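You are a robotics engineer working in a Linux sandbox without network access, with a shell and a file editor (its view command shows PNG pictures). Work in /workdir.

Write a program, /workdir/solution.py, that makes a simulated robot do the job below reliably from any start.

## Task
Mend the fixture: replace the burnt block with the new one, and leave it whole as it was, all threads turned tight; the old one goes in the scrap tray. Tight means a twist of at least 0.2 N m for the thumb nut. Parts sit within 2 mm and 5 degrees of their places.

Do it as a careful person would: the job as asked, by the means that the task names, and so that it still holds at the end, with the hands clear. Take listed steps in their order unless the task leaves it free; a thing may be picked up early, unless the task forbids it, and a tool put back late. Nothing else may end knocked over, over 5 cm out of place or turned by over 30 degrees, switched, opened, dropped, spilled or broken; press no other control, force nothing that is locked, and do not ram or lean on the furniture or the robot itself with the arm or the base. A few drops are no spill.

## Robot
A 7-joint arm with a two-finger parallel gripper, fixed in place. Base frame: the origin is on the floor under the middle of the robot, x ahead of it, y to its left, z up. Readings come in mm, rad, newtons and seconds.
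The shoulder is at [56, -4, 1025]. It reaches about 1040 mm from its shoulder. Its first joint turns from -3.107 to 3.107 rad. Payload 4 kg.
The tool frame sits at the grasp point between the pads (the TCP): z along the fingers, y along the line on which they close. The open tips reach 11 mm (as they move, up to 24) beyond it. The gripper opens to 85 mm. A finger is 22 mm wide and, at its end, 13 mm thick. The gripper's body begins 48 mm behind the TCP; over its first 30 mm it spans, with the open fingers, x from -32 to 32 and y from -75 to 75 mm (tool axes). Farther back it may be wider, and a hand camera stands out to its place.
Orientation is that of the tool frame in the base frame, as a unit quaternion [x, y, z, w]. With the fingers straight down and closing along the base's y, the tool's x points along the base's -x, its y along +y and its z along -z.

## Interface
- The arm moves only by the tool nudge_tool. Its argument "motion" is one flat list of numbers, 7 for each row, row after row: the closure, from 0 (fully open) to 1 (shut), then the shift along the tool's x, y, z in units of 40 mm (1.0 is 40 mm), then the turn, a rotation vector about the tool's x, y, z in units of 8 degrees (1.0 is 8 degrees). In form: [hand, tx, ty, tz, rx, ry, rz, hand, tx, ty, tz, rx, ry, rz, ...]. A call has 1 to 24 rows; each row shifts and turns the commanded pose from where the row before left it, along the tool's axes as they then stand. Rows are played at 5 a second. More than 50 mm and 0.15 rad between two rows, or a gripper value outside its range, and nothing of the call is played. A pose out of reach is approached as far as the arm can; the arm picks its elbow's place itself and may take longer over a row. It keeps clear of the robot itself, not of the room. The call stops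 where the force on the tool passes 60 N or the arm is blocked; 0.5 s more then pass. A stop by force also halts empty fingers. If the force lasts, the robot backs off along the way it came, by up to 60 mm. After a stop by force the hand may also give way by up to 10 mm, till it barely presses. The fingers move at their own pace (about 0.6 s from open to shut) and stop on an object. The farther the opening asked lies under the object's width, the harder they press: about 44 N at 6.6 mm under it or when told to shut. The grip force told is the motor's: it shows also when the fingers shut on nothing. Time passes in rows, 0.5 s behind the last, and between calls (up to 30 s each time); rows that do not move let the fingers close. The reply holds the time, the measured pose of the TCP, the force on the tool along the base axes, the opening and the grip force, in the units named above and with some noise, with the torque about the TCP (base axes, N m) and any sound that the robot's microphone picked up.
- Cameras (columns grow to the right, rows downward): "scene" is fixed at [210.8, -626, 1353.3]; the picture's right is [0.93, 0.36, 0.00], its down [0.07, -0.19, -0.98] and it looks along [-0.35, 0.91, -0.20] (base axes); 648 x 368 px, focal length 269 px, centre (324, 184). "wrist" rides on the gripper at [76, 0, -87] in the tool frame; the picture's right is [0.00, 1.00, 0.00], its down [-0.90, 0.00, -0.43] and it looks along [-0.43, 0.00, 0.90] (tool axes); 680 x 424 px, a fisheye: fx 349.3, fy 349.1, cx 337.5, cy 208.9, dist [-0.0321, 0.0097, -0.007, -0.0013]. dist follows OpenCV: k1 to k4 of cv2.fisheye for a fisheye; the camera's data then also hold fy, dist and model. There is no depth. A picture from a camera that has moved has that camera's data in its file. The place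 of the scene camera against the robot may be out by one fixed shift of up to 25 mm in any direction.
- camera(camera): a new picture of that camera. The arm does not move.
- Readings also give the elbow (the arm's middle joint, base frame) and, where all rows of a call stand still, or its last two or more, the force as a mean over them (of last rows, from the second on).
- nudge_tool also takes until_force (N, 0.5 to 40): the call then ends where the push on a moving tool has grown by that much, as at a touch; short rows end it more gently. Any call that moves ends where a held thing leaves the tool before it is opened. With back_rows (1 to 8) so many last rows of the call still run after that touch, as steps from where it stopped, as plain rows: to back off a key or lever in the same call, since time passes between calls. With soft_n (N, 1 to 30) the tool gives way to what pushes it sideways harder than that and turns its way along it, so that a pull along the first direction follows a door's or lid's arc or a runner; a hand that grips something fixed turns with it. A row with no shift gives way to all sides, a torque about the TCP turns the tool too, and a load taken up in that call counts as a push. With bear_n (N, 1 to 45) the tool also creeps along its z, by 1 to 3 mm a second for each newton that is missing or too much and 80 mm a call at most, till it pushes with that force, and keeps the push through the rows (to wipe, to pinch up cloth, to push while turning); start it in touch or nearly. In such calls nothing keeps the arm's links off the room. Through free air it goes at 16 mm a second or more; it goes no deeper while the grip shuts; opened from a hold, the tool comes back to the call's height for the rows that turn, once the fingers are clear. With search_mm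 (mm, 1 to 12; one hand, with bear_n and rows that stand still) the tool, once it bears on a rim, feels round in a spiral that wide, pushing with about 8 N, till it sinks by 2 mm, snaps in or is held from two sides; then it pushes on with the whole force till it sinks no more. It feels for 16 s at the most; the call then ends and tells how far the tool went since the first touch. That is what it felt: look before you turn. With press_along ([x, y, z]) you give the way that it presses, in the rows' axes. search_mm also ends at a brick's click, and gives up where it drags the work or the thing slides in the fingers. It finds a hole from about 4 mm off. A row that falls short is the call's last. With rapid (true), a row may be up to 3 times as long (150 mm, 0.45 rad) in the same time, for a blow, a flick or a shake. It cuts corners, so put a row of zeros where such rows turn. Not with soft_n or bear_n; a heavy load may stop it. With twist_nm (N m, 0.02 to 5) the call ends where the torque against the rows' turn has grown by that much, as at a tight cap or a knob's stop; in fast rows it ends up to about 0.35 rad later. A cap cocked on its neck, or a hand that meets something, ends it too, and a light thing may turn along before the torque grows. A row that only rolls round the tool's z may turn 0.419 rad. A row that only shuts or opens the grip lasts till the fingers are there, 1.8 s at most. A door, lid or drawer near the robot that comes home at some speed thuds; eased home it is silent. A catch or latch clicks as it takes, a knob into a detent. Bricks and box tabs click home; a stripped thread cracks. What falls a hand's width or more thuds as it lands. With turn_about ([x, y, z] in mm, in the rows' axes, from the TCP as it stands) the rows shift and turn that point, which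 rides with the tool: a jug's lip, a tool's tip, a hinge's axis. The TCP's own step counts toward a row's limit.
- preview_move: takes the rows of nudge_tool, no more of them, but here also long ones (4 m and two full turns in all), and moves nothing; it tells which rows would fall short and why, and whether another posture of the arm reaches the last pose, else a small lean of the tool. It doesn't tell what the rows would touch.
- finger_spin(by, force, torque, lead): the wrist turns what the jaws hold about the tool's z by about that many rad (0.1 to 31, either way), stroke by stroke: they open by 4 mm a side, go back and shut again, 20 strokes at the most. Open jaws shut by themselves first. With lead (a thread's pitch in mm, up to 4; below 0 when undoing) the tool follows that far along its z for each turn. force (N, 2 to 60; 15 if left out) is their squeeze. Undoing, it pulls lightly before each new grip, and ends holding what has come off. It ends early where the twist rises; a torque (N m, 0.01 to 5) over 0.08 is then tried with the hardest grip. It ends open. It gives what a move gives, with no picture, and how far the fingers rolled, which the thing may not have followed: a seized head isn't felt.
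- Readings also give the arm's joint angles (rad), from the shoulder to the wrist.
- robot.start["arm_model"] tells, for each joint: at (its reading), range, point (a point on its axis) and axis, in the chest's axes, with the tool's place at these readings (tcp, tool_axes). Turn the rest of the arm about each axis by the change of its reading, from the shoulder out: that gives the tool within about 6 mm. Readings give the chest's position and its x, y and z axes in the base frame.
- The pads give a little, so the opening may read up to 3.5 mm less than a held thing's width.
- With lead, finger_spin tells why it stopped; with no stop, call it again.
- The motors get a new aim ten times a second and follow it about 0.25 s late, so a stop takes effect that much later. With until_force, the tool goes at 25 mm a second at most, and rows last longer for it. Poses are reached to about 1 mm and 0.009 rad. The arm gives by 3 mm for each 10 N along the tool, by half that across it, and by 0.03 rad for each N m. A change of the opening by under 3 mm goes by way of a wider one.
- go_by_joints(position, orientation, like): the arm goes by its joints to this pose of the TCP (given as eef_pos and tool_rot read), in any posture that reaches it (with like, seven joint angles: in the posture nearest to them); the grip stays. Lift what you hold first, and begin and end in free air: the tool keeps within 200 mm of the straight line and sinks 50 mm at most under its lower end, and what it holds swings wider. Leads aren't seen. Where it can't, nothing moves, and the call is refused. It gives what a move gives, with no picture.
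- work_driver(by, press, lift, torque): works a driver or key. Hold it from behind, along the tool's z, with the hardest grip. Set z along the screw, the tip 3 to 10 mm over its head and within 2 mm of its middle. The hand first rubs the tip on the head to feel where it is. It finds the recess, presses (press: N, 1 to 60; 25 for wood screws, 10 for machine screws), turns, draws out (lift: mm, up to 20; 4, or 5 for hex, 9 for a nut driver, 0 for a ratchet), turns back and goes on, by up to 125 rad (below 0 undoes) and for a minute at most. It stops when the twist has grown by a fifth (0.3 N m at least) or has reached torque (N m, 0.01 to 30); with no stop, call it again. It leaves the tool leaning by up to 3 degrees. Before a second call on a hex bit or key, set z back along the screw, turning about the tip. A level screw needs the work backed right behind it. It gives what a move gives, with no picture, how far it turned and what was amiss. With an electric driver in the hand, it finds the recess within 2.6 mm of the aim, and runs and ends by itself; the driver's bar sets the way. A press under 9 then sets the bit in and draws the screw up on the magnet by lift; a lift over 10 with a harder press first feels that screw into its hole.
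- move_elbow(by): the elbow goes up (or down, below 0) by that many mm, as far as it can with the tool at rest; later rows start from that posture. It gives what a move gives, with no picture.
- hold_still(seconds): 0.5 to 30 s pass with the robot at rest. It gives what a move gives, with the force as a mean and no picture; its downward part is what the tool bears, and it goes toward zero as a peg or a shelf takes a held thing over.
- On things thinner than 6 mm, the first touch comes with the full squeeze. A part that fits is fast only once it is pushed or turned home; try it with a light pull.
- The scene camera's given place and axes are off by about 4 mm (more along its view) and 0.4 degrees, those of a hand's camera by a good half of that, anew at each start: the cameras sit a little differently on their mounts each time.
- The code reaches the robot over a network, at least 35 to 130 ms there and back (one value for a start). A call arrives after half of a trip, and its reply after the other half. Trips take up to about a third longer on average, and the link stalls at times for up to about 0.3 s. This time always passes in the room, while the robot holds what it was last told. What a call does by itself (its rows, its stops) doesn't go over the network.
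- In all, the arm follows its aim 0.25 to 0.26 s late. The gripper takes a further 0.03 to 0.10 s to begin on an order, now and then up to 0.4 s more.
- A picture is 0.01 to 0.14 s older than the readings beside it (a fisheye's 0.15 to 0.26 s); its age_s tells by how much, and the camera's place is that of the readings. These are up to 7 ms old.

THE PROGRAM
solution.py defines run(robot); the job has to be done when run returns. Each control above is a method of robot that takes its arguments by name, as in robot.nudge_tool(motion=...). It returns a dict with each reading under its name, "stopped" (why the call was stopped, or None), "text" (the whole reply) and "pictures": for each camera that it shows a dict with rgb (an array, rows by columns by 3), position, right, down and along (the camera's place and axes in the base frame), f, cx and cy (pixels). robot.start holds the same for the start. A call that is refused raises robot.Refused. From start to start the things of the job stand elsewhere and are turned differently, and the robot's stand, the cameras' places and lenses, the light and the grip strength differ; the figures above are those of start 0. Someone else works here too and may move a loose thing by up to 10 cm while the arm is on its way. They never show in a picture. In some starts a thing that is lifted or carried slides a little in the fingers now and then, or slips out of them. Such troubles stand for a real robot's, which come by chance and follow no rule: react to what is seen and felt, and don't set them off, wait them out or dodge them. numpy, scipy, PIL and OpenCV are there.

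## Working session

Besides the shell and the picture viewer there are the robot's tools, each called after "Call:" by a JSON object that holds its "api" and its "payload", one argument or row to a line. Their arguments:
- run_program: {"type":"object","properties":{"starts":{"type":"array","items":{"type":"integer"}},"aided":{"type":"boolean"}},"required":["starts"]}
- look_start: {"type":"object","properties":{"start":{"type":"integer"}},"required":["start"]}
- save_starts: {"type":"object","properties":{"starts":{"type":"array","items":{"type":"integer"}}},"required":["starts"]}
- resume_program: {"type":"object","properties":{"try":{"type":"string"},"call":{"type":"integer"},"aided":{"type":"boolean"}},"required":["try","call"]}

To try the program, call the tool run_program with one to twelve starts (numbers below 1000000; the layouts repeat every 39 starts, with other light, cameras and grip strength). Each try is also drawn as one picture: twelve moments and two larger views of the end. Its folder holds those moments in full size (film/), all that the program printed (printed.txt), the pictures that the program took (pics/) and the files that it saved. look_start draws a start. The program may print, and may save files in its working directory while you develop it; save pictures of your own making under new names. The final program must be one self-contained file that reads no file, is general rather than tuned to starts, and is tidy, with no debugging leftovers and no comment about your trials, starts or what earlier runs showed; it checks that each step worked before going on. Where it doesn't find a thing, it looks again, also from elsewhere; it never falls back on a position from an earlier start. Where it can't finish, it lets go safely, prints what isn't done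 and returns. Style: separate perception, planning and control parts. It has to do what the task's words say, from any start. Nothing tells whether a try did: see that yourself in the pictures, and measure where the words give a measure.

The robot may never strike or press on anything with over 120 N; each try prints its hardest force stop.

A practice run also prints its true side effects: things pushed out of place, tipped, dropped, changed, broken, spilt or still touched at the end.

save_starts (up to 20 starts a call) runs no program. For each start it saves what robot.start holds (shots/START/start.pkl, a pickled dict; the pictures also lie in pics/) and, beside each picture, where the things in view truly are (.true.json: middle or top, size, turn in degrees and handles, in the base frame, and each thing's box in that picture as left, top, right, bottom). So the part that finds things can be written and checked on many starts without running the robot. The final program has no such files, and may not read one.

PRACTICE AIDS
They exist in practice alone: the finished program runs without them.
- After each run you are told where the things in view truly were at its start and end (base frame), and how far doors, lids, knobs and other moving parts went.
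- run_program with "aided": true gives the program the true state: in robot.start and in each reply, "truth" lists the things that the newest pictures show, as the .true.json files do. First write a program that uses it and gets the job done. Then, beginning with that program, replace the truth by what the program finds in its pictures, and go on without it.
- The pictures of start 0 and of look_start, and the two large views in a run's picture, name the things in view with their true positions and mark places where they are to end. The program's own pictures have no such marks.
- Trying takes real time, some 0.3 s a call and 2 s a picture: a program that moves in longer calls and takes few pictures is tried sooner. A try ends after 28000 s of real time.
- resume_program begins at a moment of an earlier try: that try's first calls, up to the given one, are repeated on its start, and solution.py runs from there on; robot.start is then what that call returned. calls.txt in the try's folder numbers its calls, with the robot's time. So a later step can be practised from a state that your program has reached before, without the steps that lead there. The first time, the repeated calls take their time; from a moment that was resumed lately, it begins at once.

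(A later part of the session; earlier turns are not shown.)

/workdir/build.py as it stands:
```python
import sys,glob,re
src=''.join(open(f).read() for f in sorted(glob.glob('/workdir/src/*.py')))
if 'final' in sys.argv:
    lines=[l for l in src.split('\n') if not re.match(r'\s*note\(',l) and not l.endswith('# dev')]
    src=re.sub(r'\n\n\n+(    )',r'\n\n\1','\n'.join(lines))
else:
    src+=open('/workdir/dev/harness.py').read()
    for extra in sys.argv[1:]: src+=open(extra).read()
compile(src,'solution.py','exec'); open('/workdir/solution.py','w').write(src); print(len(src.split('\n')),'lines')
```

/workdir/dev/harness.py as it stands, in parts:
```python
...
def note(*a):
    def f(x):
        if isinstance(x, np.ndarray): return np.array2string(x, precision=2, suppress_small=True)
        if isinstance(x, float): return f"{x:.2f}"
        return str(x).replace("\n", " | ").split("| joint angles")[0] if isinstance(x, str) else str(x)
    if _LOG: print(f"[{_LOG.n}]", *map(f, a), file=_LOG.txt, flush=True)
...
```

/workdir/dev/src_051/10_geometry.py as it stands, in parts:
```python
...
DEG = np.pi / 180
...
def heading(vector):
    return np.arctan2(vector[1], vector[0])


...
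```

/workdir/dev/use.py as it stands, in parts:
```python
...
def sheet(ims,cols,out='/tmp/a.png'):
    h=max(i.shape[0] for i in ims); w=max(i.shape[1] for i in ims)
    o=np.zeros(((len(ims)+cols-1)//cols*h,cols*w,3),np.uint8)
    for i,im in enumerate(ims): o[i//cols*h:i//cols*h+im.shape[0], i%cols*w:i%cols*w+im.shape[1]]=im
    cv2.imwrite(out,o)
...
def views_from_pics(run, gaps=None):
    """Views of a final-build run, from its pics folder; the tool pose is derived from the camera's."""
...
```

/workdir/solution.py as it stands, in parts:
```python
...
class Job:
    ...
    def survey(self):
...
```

```bash
cd /workdir && sed -n 470,880p solution.py; md5sum solution.py
```

```text
def colour_patches(views, masks, kind, floor, middle, radius):
    """Level poses on the floor, near the middle, where the views' masks have a patch of the kind's outline."""
    scale = 3.0 if kind is TRAY else 1.5
    steps = np.arange(-radius, radius + 1, scale)
    x, y = np.meshgrid(middle[0] + steps, middle[1] + steps)
    top_view = np.zeros(x.shape, np.float32)
    for view, mask in zip(views, masks):
        pixels = view.project(np.dstack([x, y, np.full_like(x, floor + kind.seen_at)]))
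        top_view += sample(mask, pixels) * view.inside(pixels) / len(views)
    yaws = np.arange(0, max(kind.symmetry, 0.01), 7.5 * DEG)
    scores = np.array([cv2.filter2D(top_view, -1, outline_kernel(kind.outline, yaw, scale),
                                    borderType=cv2.BORDER_CONSTANT) for yaw in yaws])
    best, found = scores.max(0), []
    while best.max() > 0.35 and len(found) < 4:
        at = np.unravel_index(best.argmax(), best.shape)
        found.append(level(x[at], y[at], floor, yaws[scores[:, at[0], at[1]].argmax()]))
        best[np.hypot(x - x[at], y - y[at]) < 0.8 * min(kind.outline)] = 0
    return found


def find_tray(view, floor, middle, radius, things):
    """The tray's pose: a yellow patch of its size that is yellow all along the inside of its rim."""
    inner = np.vstack([edge[0] for edge in rectangle(-48, 48, -62, 62, TRAY_RIM, 8)])
    patches = colour_patches([view], [view.mask(YELLOW)], TRAY, floor, middle, radius)
    return next((patch for patch in patches if view.share(YELLOW, apply(patch, inner), things) > 0.85), None)


def filled_area(view, tray):
    """How many square mm of the tray's floor a dark thing covers."""
    points = np.array([(x, y, TRAY_FLOOR + 8) for x in range(-50, 51, 2) for y in range(-64, 65, 2)])
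    points = apply(tray, points)
    return 4 * view.sees(points).sum() * (1 - view.share(YELLOW, points))


def fit_resting(views, kind, guess, others=()):
    """The best pose near a guess that keeps its height and slope, and its edge support."""
    doubt = (4, 4, 0.3, 0.003, 0.003, 0.1 if kind.symmetry else 1e-4)
    starts = [(0, 0), (2.5, 0), (-2.5, 0), (0, 2.5), (0, -2.5)]
    fits = [fit_pose(views, kind.shape, shifted(guess, (x, y, 0)), doubt, others) for x, y in starts]
    return max(fits, key=lambda fit: fit[1])


def ground_points(view, height):
    """Where the ray of every fourth pixel meets a level plane, as rows by columns by 3."""
    rows, columns = view.rgb.shape[:2]
    rays, eye = view.ray(np.dstack(np.meshgrid(np.arange(2, columns, 4), np.arange(2, rows, 4)))), view.camera[:3, 3]
    return eye + rays * (height - eye[2]) / np.minimum(rays[..., 2:], -0.1)


def beyond_bench(view, bench):
    """A mask of what is seen outside the outline of the bench's mat."""
    points = ground_points(view, bench)[..., :2]
    mat = cv2.erode(view.mask(TEAL), np.ones((7, 7)))[2::4, 2::4] > 0
    if mat.sum() < 200:
        return np.zeros(view.rgb.shape[:2], bool)
    sides = ConvexHull(points[mat]).equations
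    return cv2.resize((points @ sides[:, :2].T + sides[:, 2]).max(2), view.rgb.shape[1::-1]) > 5


def likeness(view, kind, fixture):
    """A mask of the kind's colour, lit or shaded; a half where it may be the ring or the floor, or is too dark."""
    hue, saturation, (_, brightest) = kind.colour
    lemon = view.mask(LEMON)
    tray = lemon * cv2.dilate(cv2.erode(lemon, np.ones((41, 41))), np.ones((141, 141)))
    mask = view.mask((hue, saturation, (0, brightest))) * (1 - tray)
    outline = view.project(apply(fixture, circle(RING, 23, 24)[0]))
    on_ring = cv2.fillConvexPoly(np.zeros(mask.shape, np.uint8), np.int32(outline.round()), 1) > 0
    mask[on_ring | beyond_bench(view, fixture[2, 3] - DECK_HEIGHT)] *= 0.5
    return np.where(view.hsv[..., 2] < 0.09, 0.5, mask).astype(np.float32)


def evidence(view, mask, height, others):
    """A picture that is 1 on the mask, -1 off it and 0 where that height is hidden."""
    points = ground_points(view, height)
    seen = view.sees(points.reshape(-1, 3), others).reshape(points.shape[:2])
    return cv2.GaussianBlur((2 * mask - 1) * cv2.resize(seen.astype(np.float32), mask.shape[::-1]), (0, 0), 1.5)


def edge_field(view):
    """For each pixel a vector as long as an edge near it is clear, at twice the angle of its normal."""
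    across, down = (cv2.Sobel(view.rgb, cv2.CV_32F, k, 1 - k) / 4 for k in (1, 0))
    field = np.dstack([(across ** 2 - down ** 2).sum(2), (2 * across * down).sum(2)])
    strength = (across ** 2 + down ** 2).sum(2, keepdims=True) + (2 * view.faintest[..., None]) ** 2
    return cv2.GaussianBlur(field / strength, (0, 0), 2.0)


def has_colour(kind, points, normals_up):
    """Which points of a part's skin are sure to show its colour.

    The plate's steep faces mirror what is round them, and a nut's underside is of brass.
    """
    return ((normals_up > 0.5) | (kind is not PLATE)) & ((points[:, 2] > 2.5) | (kind is not NUT))


def outline_poses(views, masks, kind, near, others):
    """Poses of any slope near a point that suit the views' masks and edges, best first."""
    chance, middle = np.random.default_rng(0), kind.skin.mean(0)
    some, few = chance.choice(len(kind.skin), 250), chance.choice(len(kind.shape.points), 100)
    pictures = [evidence(view, mask, near[2], others) for view, mask in zip(views, masks)]
    fields = [edge_field(view) for view in views]

    def scores(places, turns):
        axes = turns.as_matrix().transpose(0, 2, 1)
        spots, faces = (kind.skin[some] - middle) @ axes + places[:, None], kind.normals[some] @ axes
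        edges, ways = (kind.shape.points[few] - middle) @ axes + places[:, None], kind.shape.tangents[few] @ axes
        least, total = np.where(has_colour(kind, kind.skin[some], faces[..., 2]), -1.0, -0.1), 0
        for view, picture, field in zip(views, pictures, fields):
            area = (faces @ unit(view.camera[:3, 3] - places)[:, :, None])[..., 0].clip(0)
            total += (np.maximum(sample(picture, view.project(spots)), least) * area).mean(1)
            pixels = view.project(edges)
            x, y = np.moveaxis(unit(view.project(edges + ways) - pixels), -1, 0)
            total += (sample(field, pixels) * np.dstack([y * y - x * x, -2 * x * y])).sum(2).mean(1)
        return total

    places = near + chance.normal(0, 8, (4000, 3))
    angles = chance.uniform(-np.pi, np.pi, (4000, 3)) * (1, 0.05 if kind is PLATE else 0.5, 1)
    turns = Rotation.from_euler("xyz", angles)
    kept = np.argsort(-scores(places, turns))[:40]
    for stride in np.geomspace(1, 0.05, 16):
        parents = np.repeat(kept, 24)
        strides = stride * np.tile(np.linspace(0, 1, 24), len(kept))[:, None]
        places = places[parents] + 6 * strides * chance.normal(size=(len(parents), 3))
        swings = strides * chance.normal(size=(len(parents), 3)) * (0.5, *[12 / kind.outline[0]] * 2)
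        turns = turns[parents] * Rotation.from_rotvec(swings)
        marks = scores(places, turns)
        kept = marks.reshape(-1, 24).argmax(1) + 24 * np.arange(len(kept))
    return [pose(places[i], turns[i].as_matrix()) @ pose(-middle) for i in kept[np.argsort(-marks[kept])]]


def colour_cover(views, masks, kind, place, others):
    """The share of a part's skin in sight that shows its colour, if the part has this pose."""
    points = apply(place, kind.skin[has_colour(kind, kind.skin, kind.normals @ place[2, :3])][::5])
    shown = [sample(mask, view.project(points[None]))[0][view.sees(points, [(kind.shape, place), *others])]
             for view, mask in zip(views, masks)]
    return np.concatenate([*shown, np.zeros(20)]).mean()


def find_lying(views, masks, kind, near, others, fixture):
    """The pose of a part that lies near a point in any way at all, and how sure that is, from 0 to 1."""
    found = []
    for start in outline_poses(views, masks, kind, near, others)[:8]:
        place, support = fit_pose(views, kind.shape, start, (2, 2, 2, 0.06, 0.06, 0.06), others)
        sunk = -GROUND.distances(apply(inverse(fixture) @ place, kind.skin)).min()
        cover = colour_cover(views, masks, kind, place, others)
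        found.append((place, support * cover * (sunk < 4)))
    place, sureness = max(found, key=lambda fit: fit[1])
    return turned_over(place) if kind is PLATE and tilt(place) > np.pi / 2 else place, sureness


def slid(grip, x):
    """A held part's pose in the tool frame after a shift and a turn about the middle of the grip."""
    middle = pose((0, 0, FINGER_REACH - 6))
    return middle @ nudged(inverse(middle) @ grip, np.array(x, float))


def fit_held(view, kind, grip, reaches=(4, 3, 2, 2)):
    """The held part's pose in the tool frame, near the given one, and its edge support."""
    doubt = np.array([0.6, 0.5, 3.0, 0.005, 0.02, 0.01])
    x, support = fit_edges([view], kind.shape, lambda x, v: inverse(v.camera) @ v.tool @ slid(grip, x),
                           doubt, reaches)
    return slid(grip, x), support


def find_grip(view, kind, grip):
    """The pose to which a held part has slid or swung between the pads."""
    def best(starts):
        return max((fit_held(view, kind, start) for start in starts), key=lambda fit: fit[1])

    found = best(slid(grip, (0, 0, z, 0, 0, 0)) for z in (0, 2, -2, 4, 6, 8))
    if found[1] > 0.7:
        return found[0]
    starts = [slid(grip, (x, 0, z, 0, swing * DEG, 0))
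              for x in range(-8, 9, 2) for z in (-3, 0, 3, 6, 9, 12) for swing in range(-30, 31, 6)]
    starts.sort(key=lambda start: -fit_held(view, kind, start, (3,))[1])
    wider = best(starts[:8])
    return wider[0] if wider[1] > found[1] + 0.12 else found[0]


# ----------------------------------------------------------------------------------------------
# Planning
# ----------------------------------------------------------------------------------------------

SWEEP = 135 * DEG
BEARING_LIMIT = 150 * DEG
AZIMUTH_RANGE = (-140 * DEG, 90 * DEG)
LEAN_RANGE, ROLL_LIMIT = (-25 * DEG, 50 * DEG), 25 * DEG


def tool_down(place, camera_heading, lean=0.0):
    """The tool pointing down, its camera on the side given; with lean the fingers swing that way."""
    return level(*place, camera_heading) @ pose(turn=(np.pi, 0, 0)) @ pose(turn=(0, lean, 0))


def slanted(place, camera_heading, lean, roll):
    """The tool leaned and also rolled, so that one finger comes lower than the other."""
    return tool_down(place, camera_heading) @ pose(turn=(roll, 0, 0)) @ pose(turn=(0, lean, 0))


SLANTS = np.array([slanted((0, 0, 0), 0, lean, roll) for lean in np.linspace(*LEAN_RANGE, 16)
                   for roll in np.linspace(-ROLL_LIMIT, ROLL_LIMIT, 11)])


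class Reach:
    """Which poses the arm can take, judged from its model."""

    def __init__(self, start):
        model = start["arm_model"]
        joints = np.array(model["point"])
        self.shoulder = np.array(start["chest position"]) + [*joints[0, :2], joints[1, 2]]
        self.length = np.linalg.norm(joints[3] - joints[1]) + np.linalg.norm(joints[5] - joints[3]) - 8
        self.hand = np.linalg.norm(joints[5] - model["tcp"])

    def outward(self, place):
        return heading(place - self.shoulder)

    def bearing(self, tool):
        """Where the camera stands, counted from straight outward; the wrist ends near a half turn."""
        return wrap(heading(tool[:3, 0]) - self.outward(tool[:3, 3]))

    def allows(self, tool):
        return np.linalg.norm(apply(tool, (0, 0, -self.hand)) - self.shoulder) <= self.length

    def is_easy(self, tool):
        """Whether a slanted pose is well within what the wrist and the elbow can do."""
        span = np.linalg.norm(apply(tool, (0, 0, -self.hand)) - self.shoulder)
        pointing = tool[:2, 2] @ unit((tool[:3, 3] - self.shoulder)[:2])
        return 330 < span < self.length - 5 and pointing > -0.3 and abs(self.bearing(tool)) < SWEEP

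    def leaned(self, tool):
        """The pose, leaned toward the robot about the fingertips as far as the reach demands."""
        tips = apply(tool, (0, 0, FINGER_REACH))
        axis = unit(np.cross(tips - self.shoulder, UP))
        for angle in np.arange(0, 45, 0.5) * DEG:
            turned = pose(tips, axis * angle) @ shifted(tool, -tips)
            if self.allows(turned):
                break
        return turned


def grasps(kind, place, floor, reach, bearing):
    """The ways to grip a part as (tool pose, width), with the bearing to aim for if it is round."""
    tips = max(place[2, 3] + kind.tips, floor + 1.5)
    point = np.r_[apply(place, (0, 0, max(kind.tips, 0) + 3))[:2], tips + FINGER_REACH]
    if not kind.symmetry:
        ways = [(reach.outward(point) + bearing + k * 15 * DEG, kind.widths[0]) for k in range(-6, 7)]
    else:
        ways = [(heading(place[:3, 0]) + k * np.pi / 2 + half, width)
                for k, width in enumerate(kind.widths) for half in (0, np.pi)]
    tools = [(tool_down(point, way), width) for way, width in ways]
    return [(reach.leaned(tool), width) for tool, width in tools if abs(reach.bearing(tool)) < BEARING_LIMIT]


def outside_of_hand():
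    """Points on the outside of the hand's half at y > 0: those that move with the finger, and the others."""
    x, y, back = np.meshgrid(np.linspace(-1, 1, 5), np.linspace(0, 1, 4), np.arange(0, 31, 5))
    outer = (np.abs(x) == 1) | (y % 1 == 0) | (back == 0)
    thickness = FINGER_THICKNESS + 0.12 * back
    finger = np.stack([x * FINGER_WIDTH / 2, y * thickness, FINGER_REACH - back], axis=-1)[outer]
    links = [(x, y, FINGER_REACH - back) for x in (-17, 0, 17)
             for y, back in ((22, 32), (8, 42), (32, 42), (14, 56), (40, 56))]
    body = [(x, y, z) for x in (-36, 36) for y in range(6, 80, 14) for z in (-46, -62, -80)]
    body += [(106, y, -70) for y in (0, 16, 32)]
    body += [point for z in (-100, -120, -140) for point in circle((0, 0, z), 54, 20)[0][:10]]
    return np.vstack([finger, links]), np.array(body)


FINGER_POINTS, BODY_POINTS = outside_of_hand()


def hand_points(gap):
    """Points on the outside of the hand at this opening, in the tool frame."""
    half = np.vstack([FINGER_POINTS + (0, gap / 2, 0), BODY_POINTS])
    return np.vstack([half, half * (1, -1, 1)])


def finger_room(tool, gap, obstacles):
    """The least distance, up to 10 mm, from the hand at this opening to the obstacles."""
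    points = hand_points(gap)
    return min(10, *(shape.distances(apply(inverse(place) @ tool, points)).min() for shape, place in obstacles))


def is_among(tool, others):
    """Whether the fingers would stand about as they do in one of the other tool poses."""
    tips = pose((0, 0, FINGER_REACH))
    changes = [inverse(other @ tips) @ tool @ tips for other in others]
    return any(np.linalg.norm(change[:3, 3]) < 5 and min(abs(change[1, 1]), change[2, 2]) > 0.98 for change in changes)


Pinch = namedtuple("Pinch", "cost tool opening width gripped_place")


def contact(kind, grip):
    """How the pads meet a part that has this pose in the tool frame.

    Gives the middle and the width of what is between them, how far within their edges they
    touch it, and the angle by which the two touches are askew.
    """
    points = apply(grip, kind.skin)
    insets = np.minimum(FINGER_WIDTH / 2 - np.abs(points[:, 0]), FINGER_REACH - points[:, 2])
    points, insets = points[insets > -1.5], insets[insets > -1.5]
    if len(points) < 50:
        return 0.0, 0.0, -10.0, 0.0
    ends = points[:, 1].min(), points[:, 1].max()
    touches = [np.abs(points[:, 1] - end) < 0.7 for end in ends]
    skew = np.arccos(unit(points[touches[1]].mean(0) - points[touches[0]].mean(0))[1])
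    return np.mean(ends), np.ptp(ends), min(insets[touch].max() for touch in touches), skew


def righting(kind, grip, width):
    """The slanted tool that lets a held part go best, and by how much that is then still too steep."""
    ups = SLANTS[:, 2, :3].T
    overhang = (apply(grip, kind.skin[::20]) @ ups).min(0) - (hand_points(width + 9)[::3] @ ups).min(0)
    steep = np.maximum(np.arccos(np.clip(grip[:3, 2] @ ups, -1, 1)) - kind.settles, 0)
    best = np.argmin(steep + 0.2 * np.arccos(-ups[2].clip(-1, 1)) + 0.1 * np.maximum(overhang - 5, 0))
    return SLANTS[best], steep[best]


def plan_pinch(kind, place, obstacles, reach, failed, spare=8.0):
    """The best Pinch for a part that the usual grip does not suit, or None."""
    def judge(choice):
        spoke, aligned, lean, along, depth = choice
        spoke = np.round(spoke / (np.pi / 2)) * np.pi / 2 if kind.symmetry else spoke
        axis = place[:3, :3] @ (np.cos(spoke), np.sin(spoke), 0)
        roll = np.clip(-np.arcsin(np.clip(axis[2], -1, 1)) * min(aligned, 1), -ROLL_LIMIT, ROLL_LIMIT)
        tool = slanted(middle, heading(axis) + np.pi / 2, lean, roll) @ pose((along, 0, depth - FINGER_REACH))
        centre, width, inset, skew = contact(kind, inverse(tool) @ place)
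        tool = tool @ pose((0, centre, 0))
        if inset < -1 or width > 60 or not reach.is_easy(tool) or is_among(tool, failed):
            return 1e3, choice, None
        room = min(finger_room(tool, gap, obstacles) for gap in (width, width + spare))
        lack = max(0.4 - room, 0) + max(1.5 - inset, 0) + max(skew / DEG - 24, 0) / 4
        cost = 8 * righting(kind, inverse(tool) @ place, width)[1] + 6 * skew + 1.5 * np.arccos(-tool[2, 2])
        cost += 5 * lack + 0.1 * abs(along) - min(inset, 5) - 1.5 * min(room, 2)
        return cost, choice, None if lack else Pinch(cost, tool, width + spare, width, place)

    chance, middle = np.random.default_rng(0), apply(place, kind.skin.mean(0))
    obstacles = [(shape, at) for shape, at in obstacles if shape.distances(apply(inverse(at), [middle])) < 150]
    low = np.array([0, 0, LEAN_RANGE[0], -kind.outline[0] / 2, -8])
    high = np.array([2 * np.pi, 2, LEAN_RANGE[1], kind.outline[0] / 2, 20])
    ways = sorted(map(judge, chance.uniform(low, high, (2000, 5))), key=lambda way: way[0])[:10]
    for stride in np.geomspace(0.12, 0.01, 8):
        broods = [np.clip(chance.normal(way[1], stride * (high - low), (25, 5)), low, high) for way in ways]
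        ways = [min([way, *map(judge, brood)], key=lambda way: way[0]) for way, brood in zip(ways, broods)]
    return cheapest(way[2] for way in ways)


def cheapest(pinches):
    return min(filter(None, pinches), key=lambda pinch: pinch.cost, default=None)


def plan_upending(place, obstacles, reach, failed):
    """For a steeply leaning plate: a Pinch whose closing stands it on its low edge, or None."""
    side = -np.sign(place[2, 1])
    pivot = apply(place, (0, side * 18, 0))
    stood = level(*pivot, heading(place[:3, 0])) @ pose(turn=(-side * np.pi / 2, 0, 0)) @ pose((0, -side * 18, 0))
    high_corner = apply(place, (0, -side * 18, 0))
    opening = 2 * np.hypot(*(high_corner - pivot)[:2]) + 18
    tools = [tool_down(np.r_[apply(stood, (along, 0, 4))[:2], high_corner[2] - depth + FINGER_REACH],
                       heading(place[:3, 0]) + half)
             for along in sorted(range(-36, 37, 2), key=abs) for depth in (12, 9, 6) for half in (0, np.pi)]
    for tool in tools:
        room = min(finger_room(tool, gap, obstacles) for gap in np.linspace(8, opening, 6))
        if room > 1.5 and reach.is_easy(tool) and not is_among(tool, failed):
            return Pinch(0.0, tool, opening, PLATE.top, stood)
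    return None


def plan_plate_pinch(place, obstacles, reach, failed):
    """A Pinch that upends the plate, spans it, or takes a rail with one finger's corner in the window."""
    upending = plan_upending(place, obstacles, reach, failed) if tilt(place) > 42 * DEG else None
    if upending:
        return upending
    rails = [plan_pinch(RAIL, equal, obstacles + [(BESIDE_RAIL, equal)], reach, failed, 3.5)
             for equal in equal_places(PLATE, place)]
    rails = [rail._replace(gripped_place=place) for rail in rails if rail]
    return cheapest([plan_pinch(PLATE, place, obstacles, reach, failed), *rails])


def plan_lay_out(kind, grip, width, rest, obstacles, reach, bearing):
    """The tool pose that brings a pinched part to a flat place, as upright as may be."""
    tool = righting(kind, grip, width)[0]
    points = apply(tool @ grip, kind.skin)
    tool = shifted(tool, -np.r_[points[:, :2].mean(0), points[:, 2].min()])
    lengthwise = heading((tool @ grip)[:3, 0])
    spots = [rest] if kind is not NEW_BLOCK else [shifted(rest, shift) for shift in circle((0, 0, 0), 15, 6)[0]]
    tools = [spot @ level(0, 0, 0, yaw * DEG - lengthwise) @ tool
             for spot in spots for yaw in range(0, 360, 180 if kind is PLATE else 15)]
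    thrift = 4.0 if kind is PLATE else 0.5
    return max(tools, key=lambda way: 30 * reach.is_easy(way) - thrift * abs(reach.bearing(way) - bearing)
               + finger_room(shifted(way, 6 * UP), width + 9, obstacles))


def squared_up(kind, grip):
    """A part's pose in the tool frame once the pads have brought it to their middle and their planes."""
    across = grip[1, :3] * (np.abs(grip[1, :3]) == np.abs(grip[1, :3]).max() if kind.symmetry else [1, 1, 0])
    turn = np.cross(grip[:3, :3] @ unit(across), (0, 1, 0))
    grip = slid(grip, (0, 0, 0, *turn))
    return shifted(grip, (0, -apply(grip, (0, 0, kind.top / 2))[1], 0))


def equal_places(kind, place):
    """The poses in which a part looks and works as it does in this one."""
    step = kind.symmetry or 10 * DEG
    return [place @ level(0, 0, 0, yaw) for yaw in np.arange(0, 2 * np.pi - 0.01, step)]


# ----------------------------------------------------------------------------------------------
# Control
# ----------------------------------------------------------------------------------------------

cb6c311ae7069da180fdf1d792d494b2  solution.py
```

Call:
{"api": "run_program", "payload": {
  "starts": [771755,861876,167271,691111,794359,682345,502315,875860,916606,786386,936818,336942]
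}}

```text
start 771755: the program ran to its end; ended at 754 s after 441 calls; force stops 0; side effects: none; picture: runs/056_start771755/film.png
truly, at the start (base frame, mm): new block middle [399.0, 444.0, 763.0], turned -84.0 degrees; clamp plate middle [278.0, 532.0, 795.0], turned -45.0 degrees; thumb nut middle [245.0, 565.0, 807.0], turned -45.0 degrees; thumb nut middle [310.0, 500.0, 807.0], turned -45.0 degrees; burnt block middle [278.0, 532.0, 798.0], turned -45.0 degrees; scrap tray top [538.0, 413.0, 754.0], turned -38.0 degrees; scrap tray middle [538.0, 413.0, 765.0], turned -38.0 degrees
truly, at the end (base frame, mm): new block middle [278.0, 533.0, 798.0], turned -45.0 degrees; clamp plate middle [278.0, 533.0, 795.0], turned -45.0 degrees; thumb nut middle [245.0, 565.0, 807.0], turned 29.0 degrees; thumb nut middle [310.0, 500.0, 807.0], turned 163.0 degrees; burnt block middle [537.0, 415.0, 767.0], turned -72.0 degrees; scrap tray top [538.0, 413.0, 754.0], turned -38.0 degrees; scrap tray middle [538.0, 413.0, 765.0], turned -38.0 degrees
The fixture is mended.

start 861876: the program ran to its end; ended at 863 s after 526 calls; force stops 0; side effects: none; picture: runs/056_start861876/film.png
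truly, at the start (base frame, mm): new block middle [399.0, 420.0, 763.0], turned -21.0 degrees; clamp plate middle [243.0, 497.0, 795.0], turned -45.0 degrees; thumb nut middle [210.0, 530.0, 807.0], turned -45.0 degrees; thumb nut middle [275.0, 465.0, 807.0], turned -45.0 degrees; burnt block middle [243.0, 497.0, 798.0], turned -45.0 degrees; scrap tray top [497.0, 313.0, 754.0], turned 119.0 degrees
truly, at the end (base frame, mm): new block middle [243.0, 497.0, 798.0], turned -46.0 degrees; clamp plate middle [242.0, 497.0, 795.0], turned -46.0 degrees; thumb nut middle [210.0, 530.0, 807.0], turned 36.0 degrees; thumb nut middle [275.0, 465.0, 807.0], turned 165.0 degrees; burnt block middle [498.0, 313.0, 767.0], turned -80.0 degrees; scrap tray top [497.0, 313.0, 754.0], turned 119.0 degrees; scrap tray middle [497.0, 313.0, 765.0], turned 119.0 degrees
The fixture is mended.

start 167271: the program ran to its end; ended at 783 s after 482 calls; force stops 0; side effects: none; picture: runs/056_start167271/film.png
truly, at the start (base frame, mm): new block middle [397.0, 328.0, 763.0], turned 139.0 degrees; clamp plate middle [278.0, 462.0, 795.0], turned -45.0 degrees; thumb nut middle [245.0, 494.0, 807.0], turned -45.0 degrees; thumb nut middle [310.0, 429.0, 807.0], turned -45.0 degrees; burnt block middle [278.0, 462.0, 798.0], turned -45.0 degrees; scrap tray top [557.0, 301.0, 754.0], turned -43.0 degrees
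truly, at the end (base frame, mm): new block middle [278.0, 462.0, 798.0], turned 135.0 degrees; clamp plate middle [278.0, 462.0, 795.0], turned -45.0 degrees; thumb nut middle [245.0, 494.0, 807.0], turned 39.0 degrees; thumb nut middle [310.0, 429.0, 807.0], turned -173.0 degrees; burnt block middle [559.0, 303.0, 767.0], turned -78.0 degrees; scrap tray top [557.0, 301.0, 754.0], turned -43.0 degrees; scrap tray middle [557.0, 301.0, 765.0], turned -43.0 degrees
The fixture is mended.

start 691111: the program ran to its end; ended at 844 s after 468 calls; force stops 0; side effects: none; picture: runs/056_start691111/film.png
truly, at the start (base frame, mm): new block middle [315.0, 522.0, 763.0], turned -52.0 degrees; clamp plate middle [243.0, 639.0, 795.0], turned -45.0 degrees; thumb nut middle [210.0, 671.0, 807.0], turned -45.0 degrees; thumb nut middle [275.0, 606.0, 807.0], turned -45.0 degrees; burnt block middle [243.0, 639.0, 798.0], turned -45.0 degrees; scrap tray top [492.0, 552.0, 754.0], turned -47.0 degrees; scrap tray middle [492.0, 552.0, 765.0], turned -47.0 degrees
truly, at the end (base frame, mm): new block middle [243.0, 639.0, 798.0], turned -45.0 degrees; clamp plate middle [243.0, 638.0, 795.0], turned -45.0 degrees; thumb nut middle [210.0, 671.0, 807.0], turned -169.0 degrees; thumb nut middle [275.0, 606.0, 807.0], turned 167.0 degrees; burnt block middle [492.0, 550.0, 767.0], turned -68.0 degrees; scrap tray top [492.0, 552.0, 754.0], turned -47.0 degrees; scrap tray middle [492.0, 552.0, 765.0], turned -47.0 degrees
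The fixture is mended.

start 794359: the program ran to its end; ended at 817 s after 503 calls; force stops 0; side effects: none; picture: runs/056_start794359/film.png
truly, at the start (base frame, mm): new block middle [437.0, 519.0, 763.0], turned 58.0 degrees; clamp plate middle [243.0, 568.0, 795.0], turned -45.0 degrees; thumb nut middle [210.0, 600.0, 807.0], turned -45.0 degrees; thumb nut middle [275.0, 535.0, 807.0], turned -45.0 degrees; burnt block middle [243.0, 568.0, 798.0], turned -45.0 degrees; scrap tray top [497.0, 381.0, 754.0], turned -42.0 degrees
truly, at the end (base frame, mm): new block middle [243.0, 568.0, 798.0], turned 135.0 degrees; clamp plate middle [242.0, 567.0, 795.0], turned -45.0 degrees; thumb nut middle [210.0, 600.0, 807.0], turned -170.0 degrees; thumb nut middle [275.0, 535.0, 807.0], turned 164.0 degrees; burnt block middle [495.0, 384.0, 767.0], turned -76.0 degrees; scrap tray top [497.0, 381.0, 754.0], turned -42.0 degrees; scrap tray middle [497.0, 381.0, 765.0], turned -42.0 degrees
The fixture is mended.

start 682345: the program ran to its end; ended at 775 s after 468 calls; force stops 0; side effects: none; picture: runs/056_start682345/film.png
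truly, at the start (base frame, mm): new block middle [384.0, 529.0, 763.0], turned -113.0 degrees; clamp plate middle [207.0, 532.0, 795.0], turned -45.0 degrees; thumb nut middle [175.0, 565.0, 807.0], turned -45.0 degrees; thumb nut middle [240.0, 500.0, 807.0], turned -45.0 degrees; burnt block middle [207.0, 532.0, 798.0], turned -45.0 degrees; scrap tray top [442.0, 359.0, 754.0], turned -71.0 degrees; scrap tray middle [442.0, 359.0, 765.0], turned -71.0 degrees
truly, at the end (base frame, mm): new block middle [207.0, 533.0, 798.0], turned -45.0 degrees; clamp plate middle [207.0, 532.0, 795.0], turned -45.0 degrees; thumb nut middle [175.0, 565.0, 807.0], turned 46.0 degrees; thumb nut middle [240.0, 500.0, 807.0], turned 151.0 degrees; burnt block middle [442.0, 359.0, 767.0], turned -76.0 degrees; scrap tray top [442.0, 359.0, 754.0], turned -71.0 degrees; scrap tray middle [442.0, 359.0, 765.0], turned -71.0 degrees; leaflet middle [8.0, 870.0, 883.0], turned -35.0 degrees
The fixture is mended.

start 502315: the program ran to its end; ended at 796 s after 452 calls; force stops 0; side effects: none; picture: runs/056_start502315/film.png
truly, at the start (base frame, mm): new block middle [397.0, 510.0, 763.0], turned 107.0 degrees; clamp plate middle [278.0, 603.0, 795.0], turned -45.0 degrees; thumb nut middle [245.0, 636.0, 807.0], turned -45.0 degrees; thumb nut middle [310.0, 571.0, 807.0], turned -45.0 degrees; burnt block middle [278.0, 603.0, 798.0], turned -45.0 degrees; scrap tray top [543.0, 419.0, 754.0], turned -57.0 degrees
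truly, at the end (base frame, mm): new block middle [278.0, 603.0, 798.0], turned 135.0 degrees; clamp plate middle [277.0, 603.0, 795.0], turned -45.0 degrees; thumb nut middle [245.0, 636.0, 807.0], turned 35.0 degrees; thumb nut middle [310.0, 571.0, 807.0], turned 169.0 degrees; burnt block middle [543.0, 420.0, 767.0], turned -75.0 degrees; scrap tray middle [543.0, 419.0, 765.0], turned -57.0 degrees; leaflet middle [77.0, 931.0, 883.0], turned -33.0 degrees
The fixture is mended.

start 875860: the program ran to its end; ended at 826 s after 495 calls; force stops 0; side effects: none; picture: runs/056_start875860/film.png
truly, at the start (base frame, mm): new block middle [274.0, 518.0, 763.0], turned 110.0 degrees; clamp plate middle [101.0, 568.0, 795.0], turned -45.0 degrees; thumb nut middle [69.0, 600.0, 807.0], turned -45.0 degrees; thumb nut middle [134.0, 535.0, 807.0], turned -45.0 degrees; burnt block middle [101.0, 568.0, 798.0], turned -45.0 degrees; scrap tray top [353.0, 364.0, 754.0], turned -36.0 degrees
truly, at the end (base frame, mm): new block middle [101.0, 568.0, 798.0], turned 135.0 degrees; clamp plate middle [101.0, 568.0, 795.0], turned -45.0 degrees; thumb nut middle [69.0, 600.0, 807.0], turned -170.0 degrees; thumb nut middle [134.0, 535.0, 807.0], turned 101.0 degrees; burnt block middle [355.0, 364.0, 767.0], turned -79.0 degrees; scrap tray top [353.0, 364.0, 754.0], turned -36.0 degrees; scrap tray middle [353.0, 364.0, 765.0], turned -36.0 degrees; leaflet middle [-120.0, 923.0, 883.0], turned -33.0 degrees
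The fixture is mended.

start 916606: the program ran to its end; ended at 797 s after 500 calls; force stops 0; side effects: none; picture: runs/056_start916606/film.png
truly, at the start (base frame, mm): new block middle [473.0, 544.0, 763.0], turned -155.0 degrees; clamp plate middle [278.0, 532.0, 795.0], turned -45.0 degrees; thumb nut middle [245.0, 565.0, 807.0], turned -45.0 degrees; thumb nut middle [310.0, 500.0, 807.0], turned -45.0 degrees; burnt block middle [278.0, 532.0, 798.0], turned -45.0 degrees; scrap tray top [511.0, 412.0, 754.0], turned -56.0 degrees
truly, at the end (base frame, mm): new block middle [278.0, 532.0, 798.0], turned 135.0 degrees; clamp plate middle [278.0, 532.0, 795.0], turned -45.0 degrees; thumb nut middle [245.0, 565.0, 807.0], turned 34.0 degrees; thumb nut middle [310.0, 500.0, 807.0], turned 174.0 degrees; burnt block middle [509.0, 413.0, 767.0], turned -70.0 degrees; scrap tray top [511.0, 412.0, 754.0], turned -56.0 degrees; scrap tray middle [511.0, 412.0, 765.0], turned -56.0 degrees
The fixture is mended.

start 786386: the program ran to its end; ended at 50 s after 37 calls; force stops 0; side effects: none; picture: runs/056_start786386/film.png
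truly, at the start (base frame, mm): new block middle [404.0, 386.0, 763.0], turned -160.0 degrees; clamp plate middle [243.0, 426.0, 795.0], turned -45.0 degrees; thumb nut middle [210.0, 459.0, 807.0], turned -45.0 degrees; thumb nut middle [275.0, 394.0, 807.0], turned -45.0 degrees; burnt block middle [243.0, 426.0, 798.0], turned -45.0 degrees; scrap tray top [509.0, 227.0, 754.0], turned -53.0 degrees; scrap tray middle [509.0, 227.0, 765.0], turned -53.0 degrees
truly, at the end (base frame, mm): new block middle [404.0, 386.0, 763.0], turned -160.0 degrees; clamp plate middle [243.0, 426.0, 795.0], turned -45.0 degrees; thumb nut middle [210.0, 459.0, 807.0], turned -45.0 degrees; thumb nut middle [275.0, 394.0, 807.0], turned -45.0 degrees; burnt block middle [243.0, 426.0, 798.0], turned -45.0 degrees; scrap tray top [509.0, 227.0, 754.0], turned -53.0 degrees; scrap tray middle [509.0, 227.0, 765.0], turned -53.0 degrees; leaflet middle [10.0, 785.0, 883.0], turned -34.0 degrees
Stopped: the aim is out of reach. Not done: find the fixture, the new block and the tray; take off the left thumb nut; take off the right thumb nut; take off the clamp plate; put the burnt block in the scrap tray; put the new block on its pins; put the clamp plate back; screw on the left thumb nut; screw on the right thumb nut; tighten the left thumb nut; tighten the right thumb nut; confirm that all parts are in their places.

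start 936818: the program ran to its end; ended at 784 s after 447 calls; force stops 0; side effects: none; picture: runs/056_start936818/film.png
truly, at the start (base frame, mm): new block middle [422.0, 548.0, 763.0], turned 140.0 degrees; clamp plate middle [207.0, 603.0, 795.0], turned -45.0 degrees; thumb nut middle [175.0, 636.0, 807.0], turned -45.0 degrees; thumb nut middle [240.0, 571.0, 807.0], turned -45.0 degrees; burnt block middle [207.0, 603.0, 798.0], turned -45.0 degrees; scrap tray top [507.0, 452.0, 754.0], turned -35.0 degrees
truly, at the end (base frame, mm): new block middle [207.0, 603.0, 798.0], turned 135.0 degrees; clamp plate middle [207.0, 602.0, 795.0], turned -45.0 degrees; thumb nut middle [175.0, 636.0, 807.0], turned 180.0 degrees; thumb nut middle [240.0, 571.0, 807.0], turned 168.0 degrees; burnt block middle [505.0, 451.0, 767.0], turned -75.0 degrees; scrap tray top [507.0, 452.0, 754.0], turned -35.0 degrees; scrap tray middle [507.0, 452.0, 765.0], turned -35.0 degrees; leaflet middle [-5.0, 940.0, 883.0], turned -32.0 degrees
The fixture is mended.

start 336942: the program ran to its end; ended at 769 s after 464 calls; force stops 0; side effects: none; picture: runs/056_start336942/film.png
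truly, at the start (base frame, mm): new block middle [356.0, 401.0, 763.0], turned -137.0 degrees; clamp plate middle [207.0, 532.0, 795.0], turned -45.0 degrees; thumb nut middle [175.0, 565.0, 807.0], turned -45.0 degrees; thumb nut middle [240.0, 500.0, 807.0], turned -45.0 degrees; burnt block middle [207.0, 532.0, 798.0], turned -45.0 degrees; scrap tray top [481.0, 338.0, 754.0], turned -57.0 degrees; scrap tray middle [481.0, 338.0, 765.0], turned -57.0 degrees
truly, at the end (base frame, mm): new block middle [207.0, 532.0, 798.0], turned -45.0 degrees; clamp plate middle [207.0, 532.0, 795.0], turned -45.0 degrees; thumb nut middle [175.0, 565.0, 807.0], turned 44.0 degrees; thumb nut middle [240.0, 500.0, 807.0], turned 168.0 degrees; burnt block middle [481.0, 338.0, 767.0], turned -80.0 degrees; scrap tray top [481.0, 338.0, 754.0], turned -57.0 degrees; scrap tray middle [481.0, 338.0, 765.0], turned -57.0 degrees
The fixture is mended.
```

```bash
cd /workdir; cat runs/056_start786386/calls.txt | tr '\n' ';'; echo; ls runs/056_start786386/pics | grep png; python3 - <<'E'
exec(open('/workdir/dev/use.py').read())
V=views_from_pics('056_start786386')
for i,v in V.items():
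    t=v.tool; print(i,t[:3,3],'cam heading',heading(t[:3,0])/DEG,'tilt',np.degrees(np.arccos(-t[2,2])))
sheet([v.rgb[...,::-1].astype(np.uint8)[::2,::2] for v in V.values()],4,'/tmp/a.png')
E
```

```text
1 1.1 s hold_still;2 1.2 s camera;3 9.7 s go_by_joints;4 10.8 s hold_still;5 10.9 s camera;6 12.0 s go_by_joints;7 13.1 s hold_still;8 13.2 s camera;9 14.9 s nudge_tool;10 16.0 s hold_still;11 17.1 s hold_still;12 17.2 s camera;13 20.3 s nudge_tool;14 21.4 s hold_still;15 22.5 s hold_still;16 22.6 s camera;17 25.1 s nudge_tool;18 26.2 s hold_still;19 27.2 s hold_still;20 27.5 s camera;21 29.2 s nudge_tool;22 30.3 s hold_still;23 31.4 s hold_still;24 31.5 s camera;25 34.6 s nudge_tool;26 35.7 s hold_still;27 35.8 s camera;28 37.2 s nudge_tool;29 38.4 s hold_still;30 38.4 s camera;31 43.0 s nudge_tool;32 44.1 s hold_still;33 44.2 s camera;34 47.7 s nudge_tool;35 48.6 s nudge_tool;36 50.0 s nudge_tool;
000_scene.png
000_wrist.png
002_wrist.png
006_wrist.png
009_wrist.png
014_wrist.png
019_wrist.png
024_wrist.png
029_wrist.png
032_wrist.png
036_wrist.png
040_wrist.png
0 [ 434.13  210.67 1049.84] cam heading 179.99602810486437 tilt 0.04701307388003128
2 [ 434.13  210.67 1049.84] cam heading 179.99602810486437 tilt 0.04701307388003128
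6 [ 274.52  372.81 1100.07] cam heading 60.02683591020335 tilt 32.10977535646549
9 [ 303.59  378.47 1100.19] cam heading 57.33374836424795 tilt 32.03377777473
14 [261.34 437.32 947.66] cam heading 64.65542294884305 tilt 0.05814654724135944
19 [273.43 469.95 872.82] cam heading -44.90869930167441 tilt 0.3373601850118676
24 [276.08 464.78 869.46] cam heading 65.32596855790247 tilt 0.3158453240553712
29 [249.64 411.6  858.95] cam heading 64.69229761702161 tilt 25.264819415382817
32 [303.88 444.84 861.54] cam heading 145.31210869953355 tilt 25.094650714288893
36 [279.95 463.79 870.08] cam heading 144.9946300221028 tilt 0.1676803935592111
40 [259.41 467.74 944.41] cam heading -25.036800730483808 tilt 34.662324489963616
```

View /workdir/runs/056_start786386/film.png

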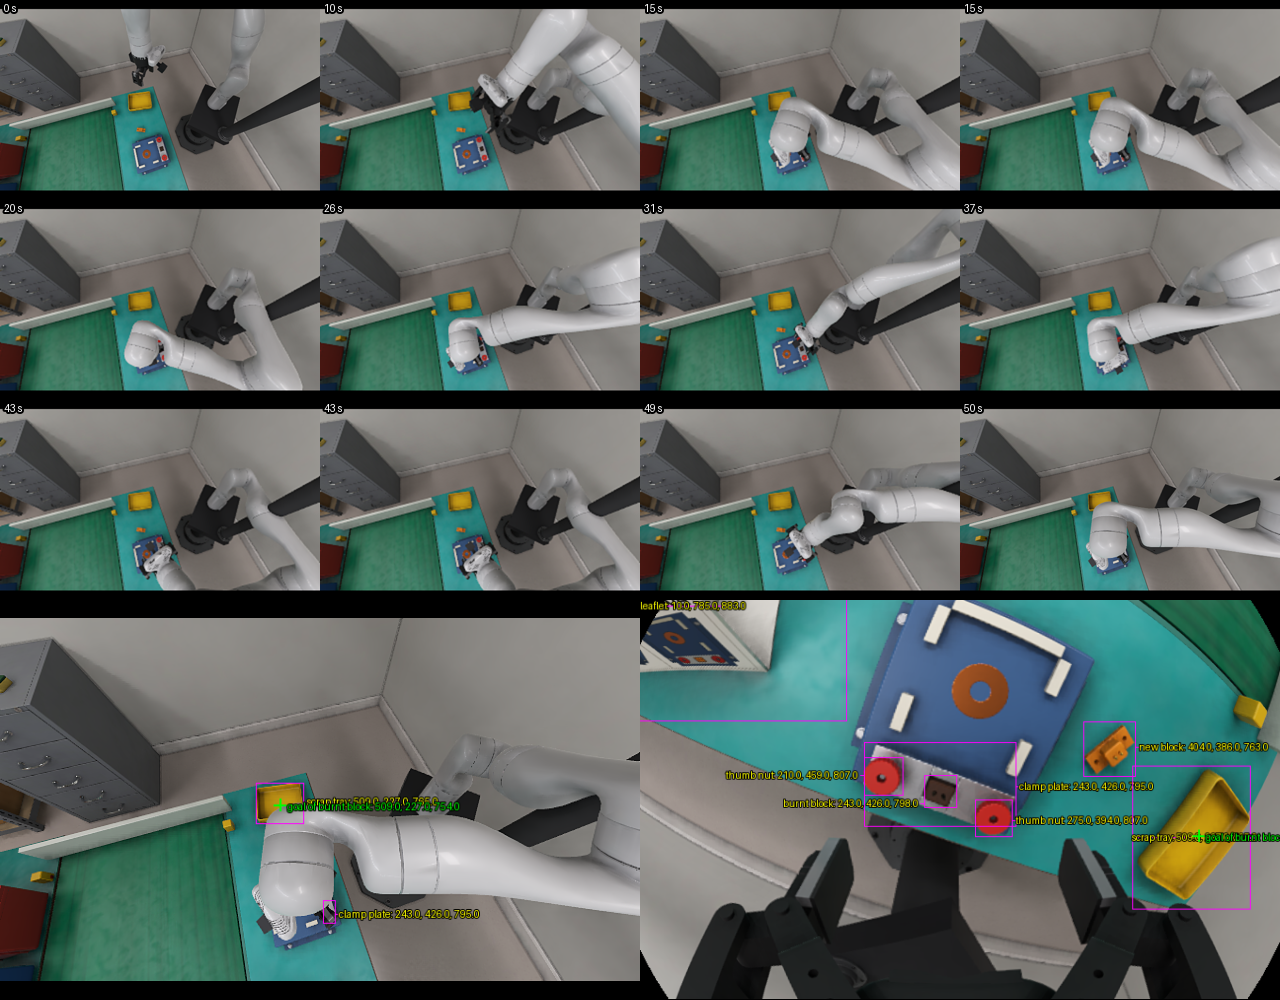

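```bash
cd /workdir && cat dev/harness.py; cat > dev/p_survey.py <<'E'

# the survey alone, with the text of any move that fell short
def _run(robot):
    job = Job(robot)
    try:
        job.survey()
        print("survey done", job.arm.reading["t"])
    except Exception as e:
        print("TROUBLE", e, job.arm.reading["text"])
        note("TROUBLE", __import__("traceback").format_exc())
E
python3 build.py dev/p_survey.py
```

```text
# ---- development harness
import pickle as _pickle
_LOG = None
def note(*a):
    def f(x):
        if isinstance(x, np.ndarray): return np.array2string(x, precision=2, suppress_small=True)
        if isinstance(x, float): return f"{x:.2f}"
        return str(x).replace("\n", " | ").split("| joint angles")[0] if isinstance(x, str) else str(x)
    if _LOG: print(f"[{_LOG.n}]", *map(f, a), file=_LOG.txt, flush=True)
class _Tap:
    def __init__(s, robot):
        s.r = robot; s.start = robot.start; s.Refused = robot.Refused; s.n = 0
        s.txt = open("notes.txt", "w"); s.f = open("log.pkl", "wb"); s.keep("start", {}, robot.start)
    def keep(s, name, k, r):
        r = dict(r)
        if r.get("pictures"):
            r["pictures"] = {c: {**p, "rgb": cv2.imencode(".png", p["rgb"])[1]} for c, p in r["pictures"].items()}
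        _pickle.dump((name, k, r), s.f); s.f.flush()
    def __getattr__(s, name):
        def call(**k):
            r = getattr(s.r, name)(**k); s.n += 1; s.keep(name, k, r)
            odd = [x for x in r if x not in _USUAL and not x.startswith("stopped in")]
            if odd: note("KEYS", {x: r[x] for x in odd})
            if r.get("stopped") and "as much as was asked" not in r["stopped"] and "amount asked" not in r["stopped"]: note("STOPPED", r["stopped"])
            return r
        return call
_USUAL = {'stops so far','stopped','text','t','eef_pos','tool_rot','wrist_force','mean force','moment','finger_gap','grip_force','joint angles','elbow',"joints allow a turn about the tool's z of",'chest position','chest axes','truth','pictures','taken'}
_run = run
def run(robot):
    global _LOG
    _LOG = _Tap(robot)
    _run(_LOG)
1802 lines
```

View /tmp/a.png

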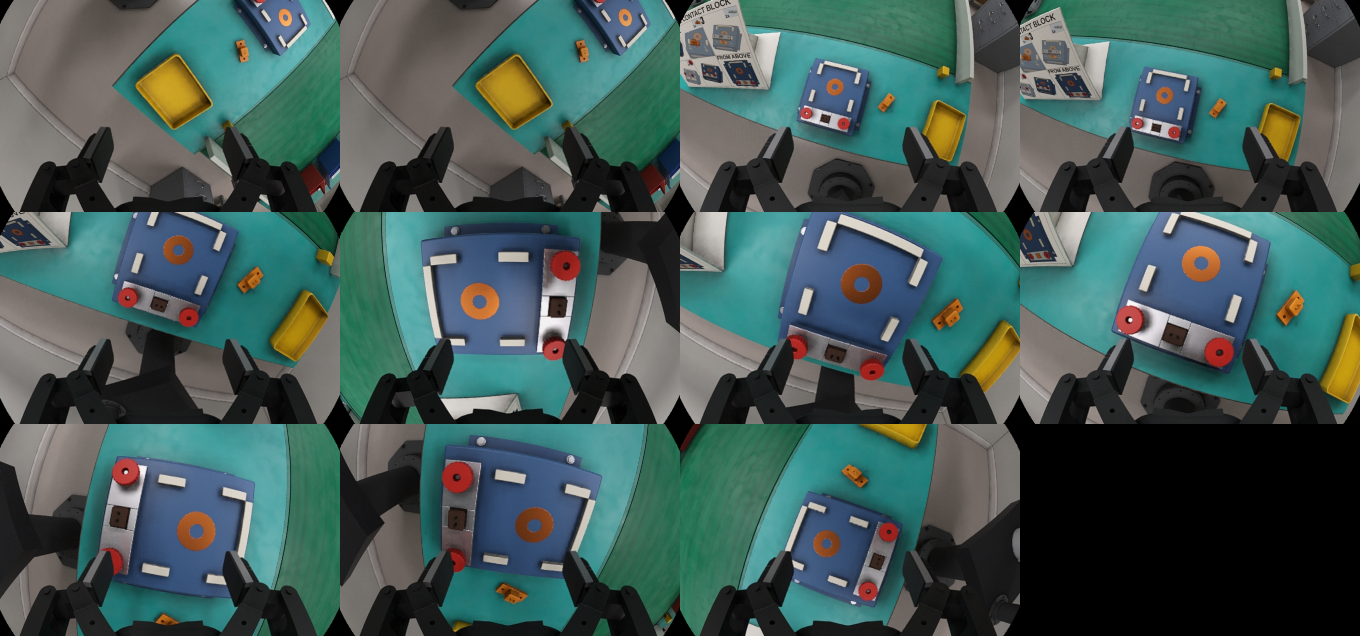

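Call:
{"api": "run_program", "payload": {
  "starts": [786386],
  "aided": true
}}

```text
start 786386: the program ran to its end; ended at 38 s after 29 calls; force stops 0; side effects: none; picture: runs/057_start786386/film.png
truly, at the start (base frame, mm): new block middle [404.0, 386.0, 763.0], turned -160.0 degrees; clamp plate middle [243.0, 426.0, 795.0], turned -45.0 degrees; thumb nut middle [210.0, 459.0, 807.0], turned -45.0 degrees; thumb nut middle [275.0, 394.0, 807.0], turned -45.0 degrees; burnt block middle [243.0, 426.0, 798.0], turned -45.0 degrees; scrap tray top [509.0, 227.0, 754.0], turned -53.0 degrees; scrap tray middle [509.0, 227.0, 765.0], turned -53.0 degrees
truly, at the end (base frame, mm): new block middle [404.0, 386.0, 763.0], turned -160.0 degrees; clamp plate middle [243.0, 426.0, 795.0], turned -45.0 degrees; thumb nut middle [210.0, 459.0, 807.0], turned -45.0 degrees; thumb nut middle [275.0, 394.0, 807.0], turned -45.0 degrees; burnt block middle [243.0, 426.0, 798.0], turned -45.0 degrees; scrap tray top [509.0, 227.0, 754.0], turned -53.0 degrees; scrap tray middle [509.0, 227.0, 765.0], turned -53.0 degrees; leaflet middle [10.0, 785.0, 883.0], turned -34.0 degrees
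survey done 37.4
```

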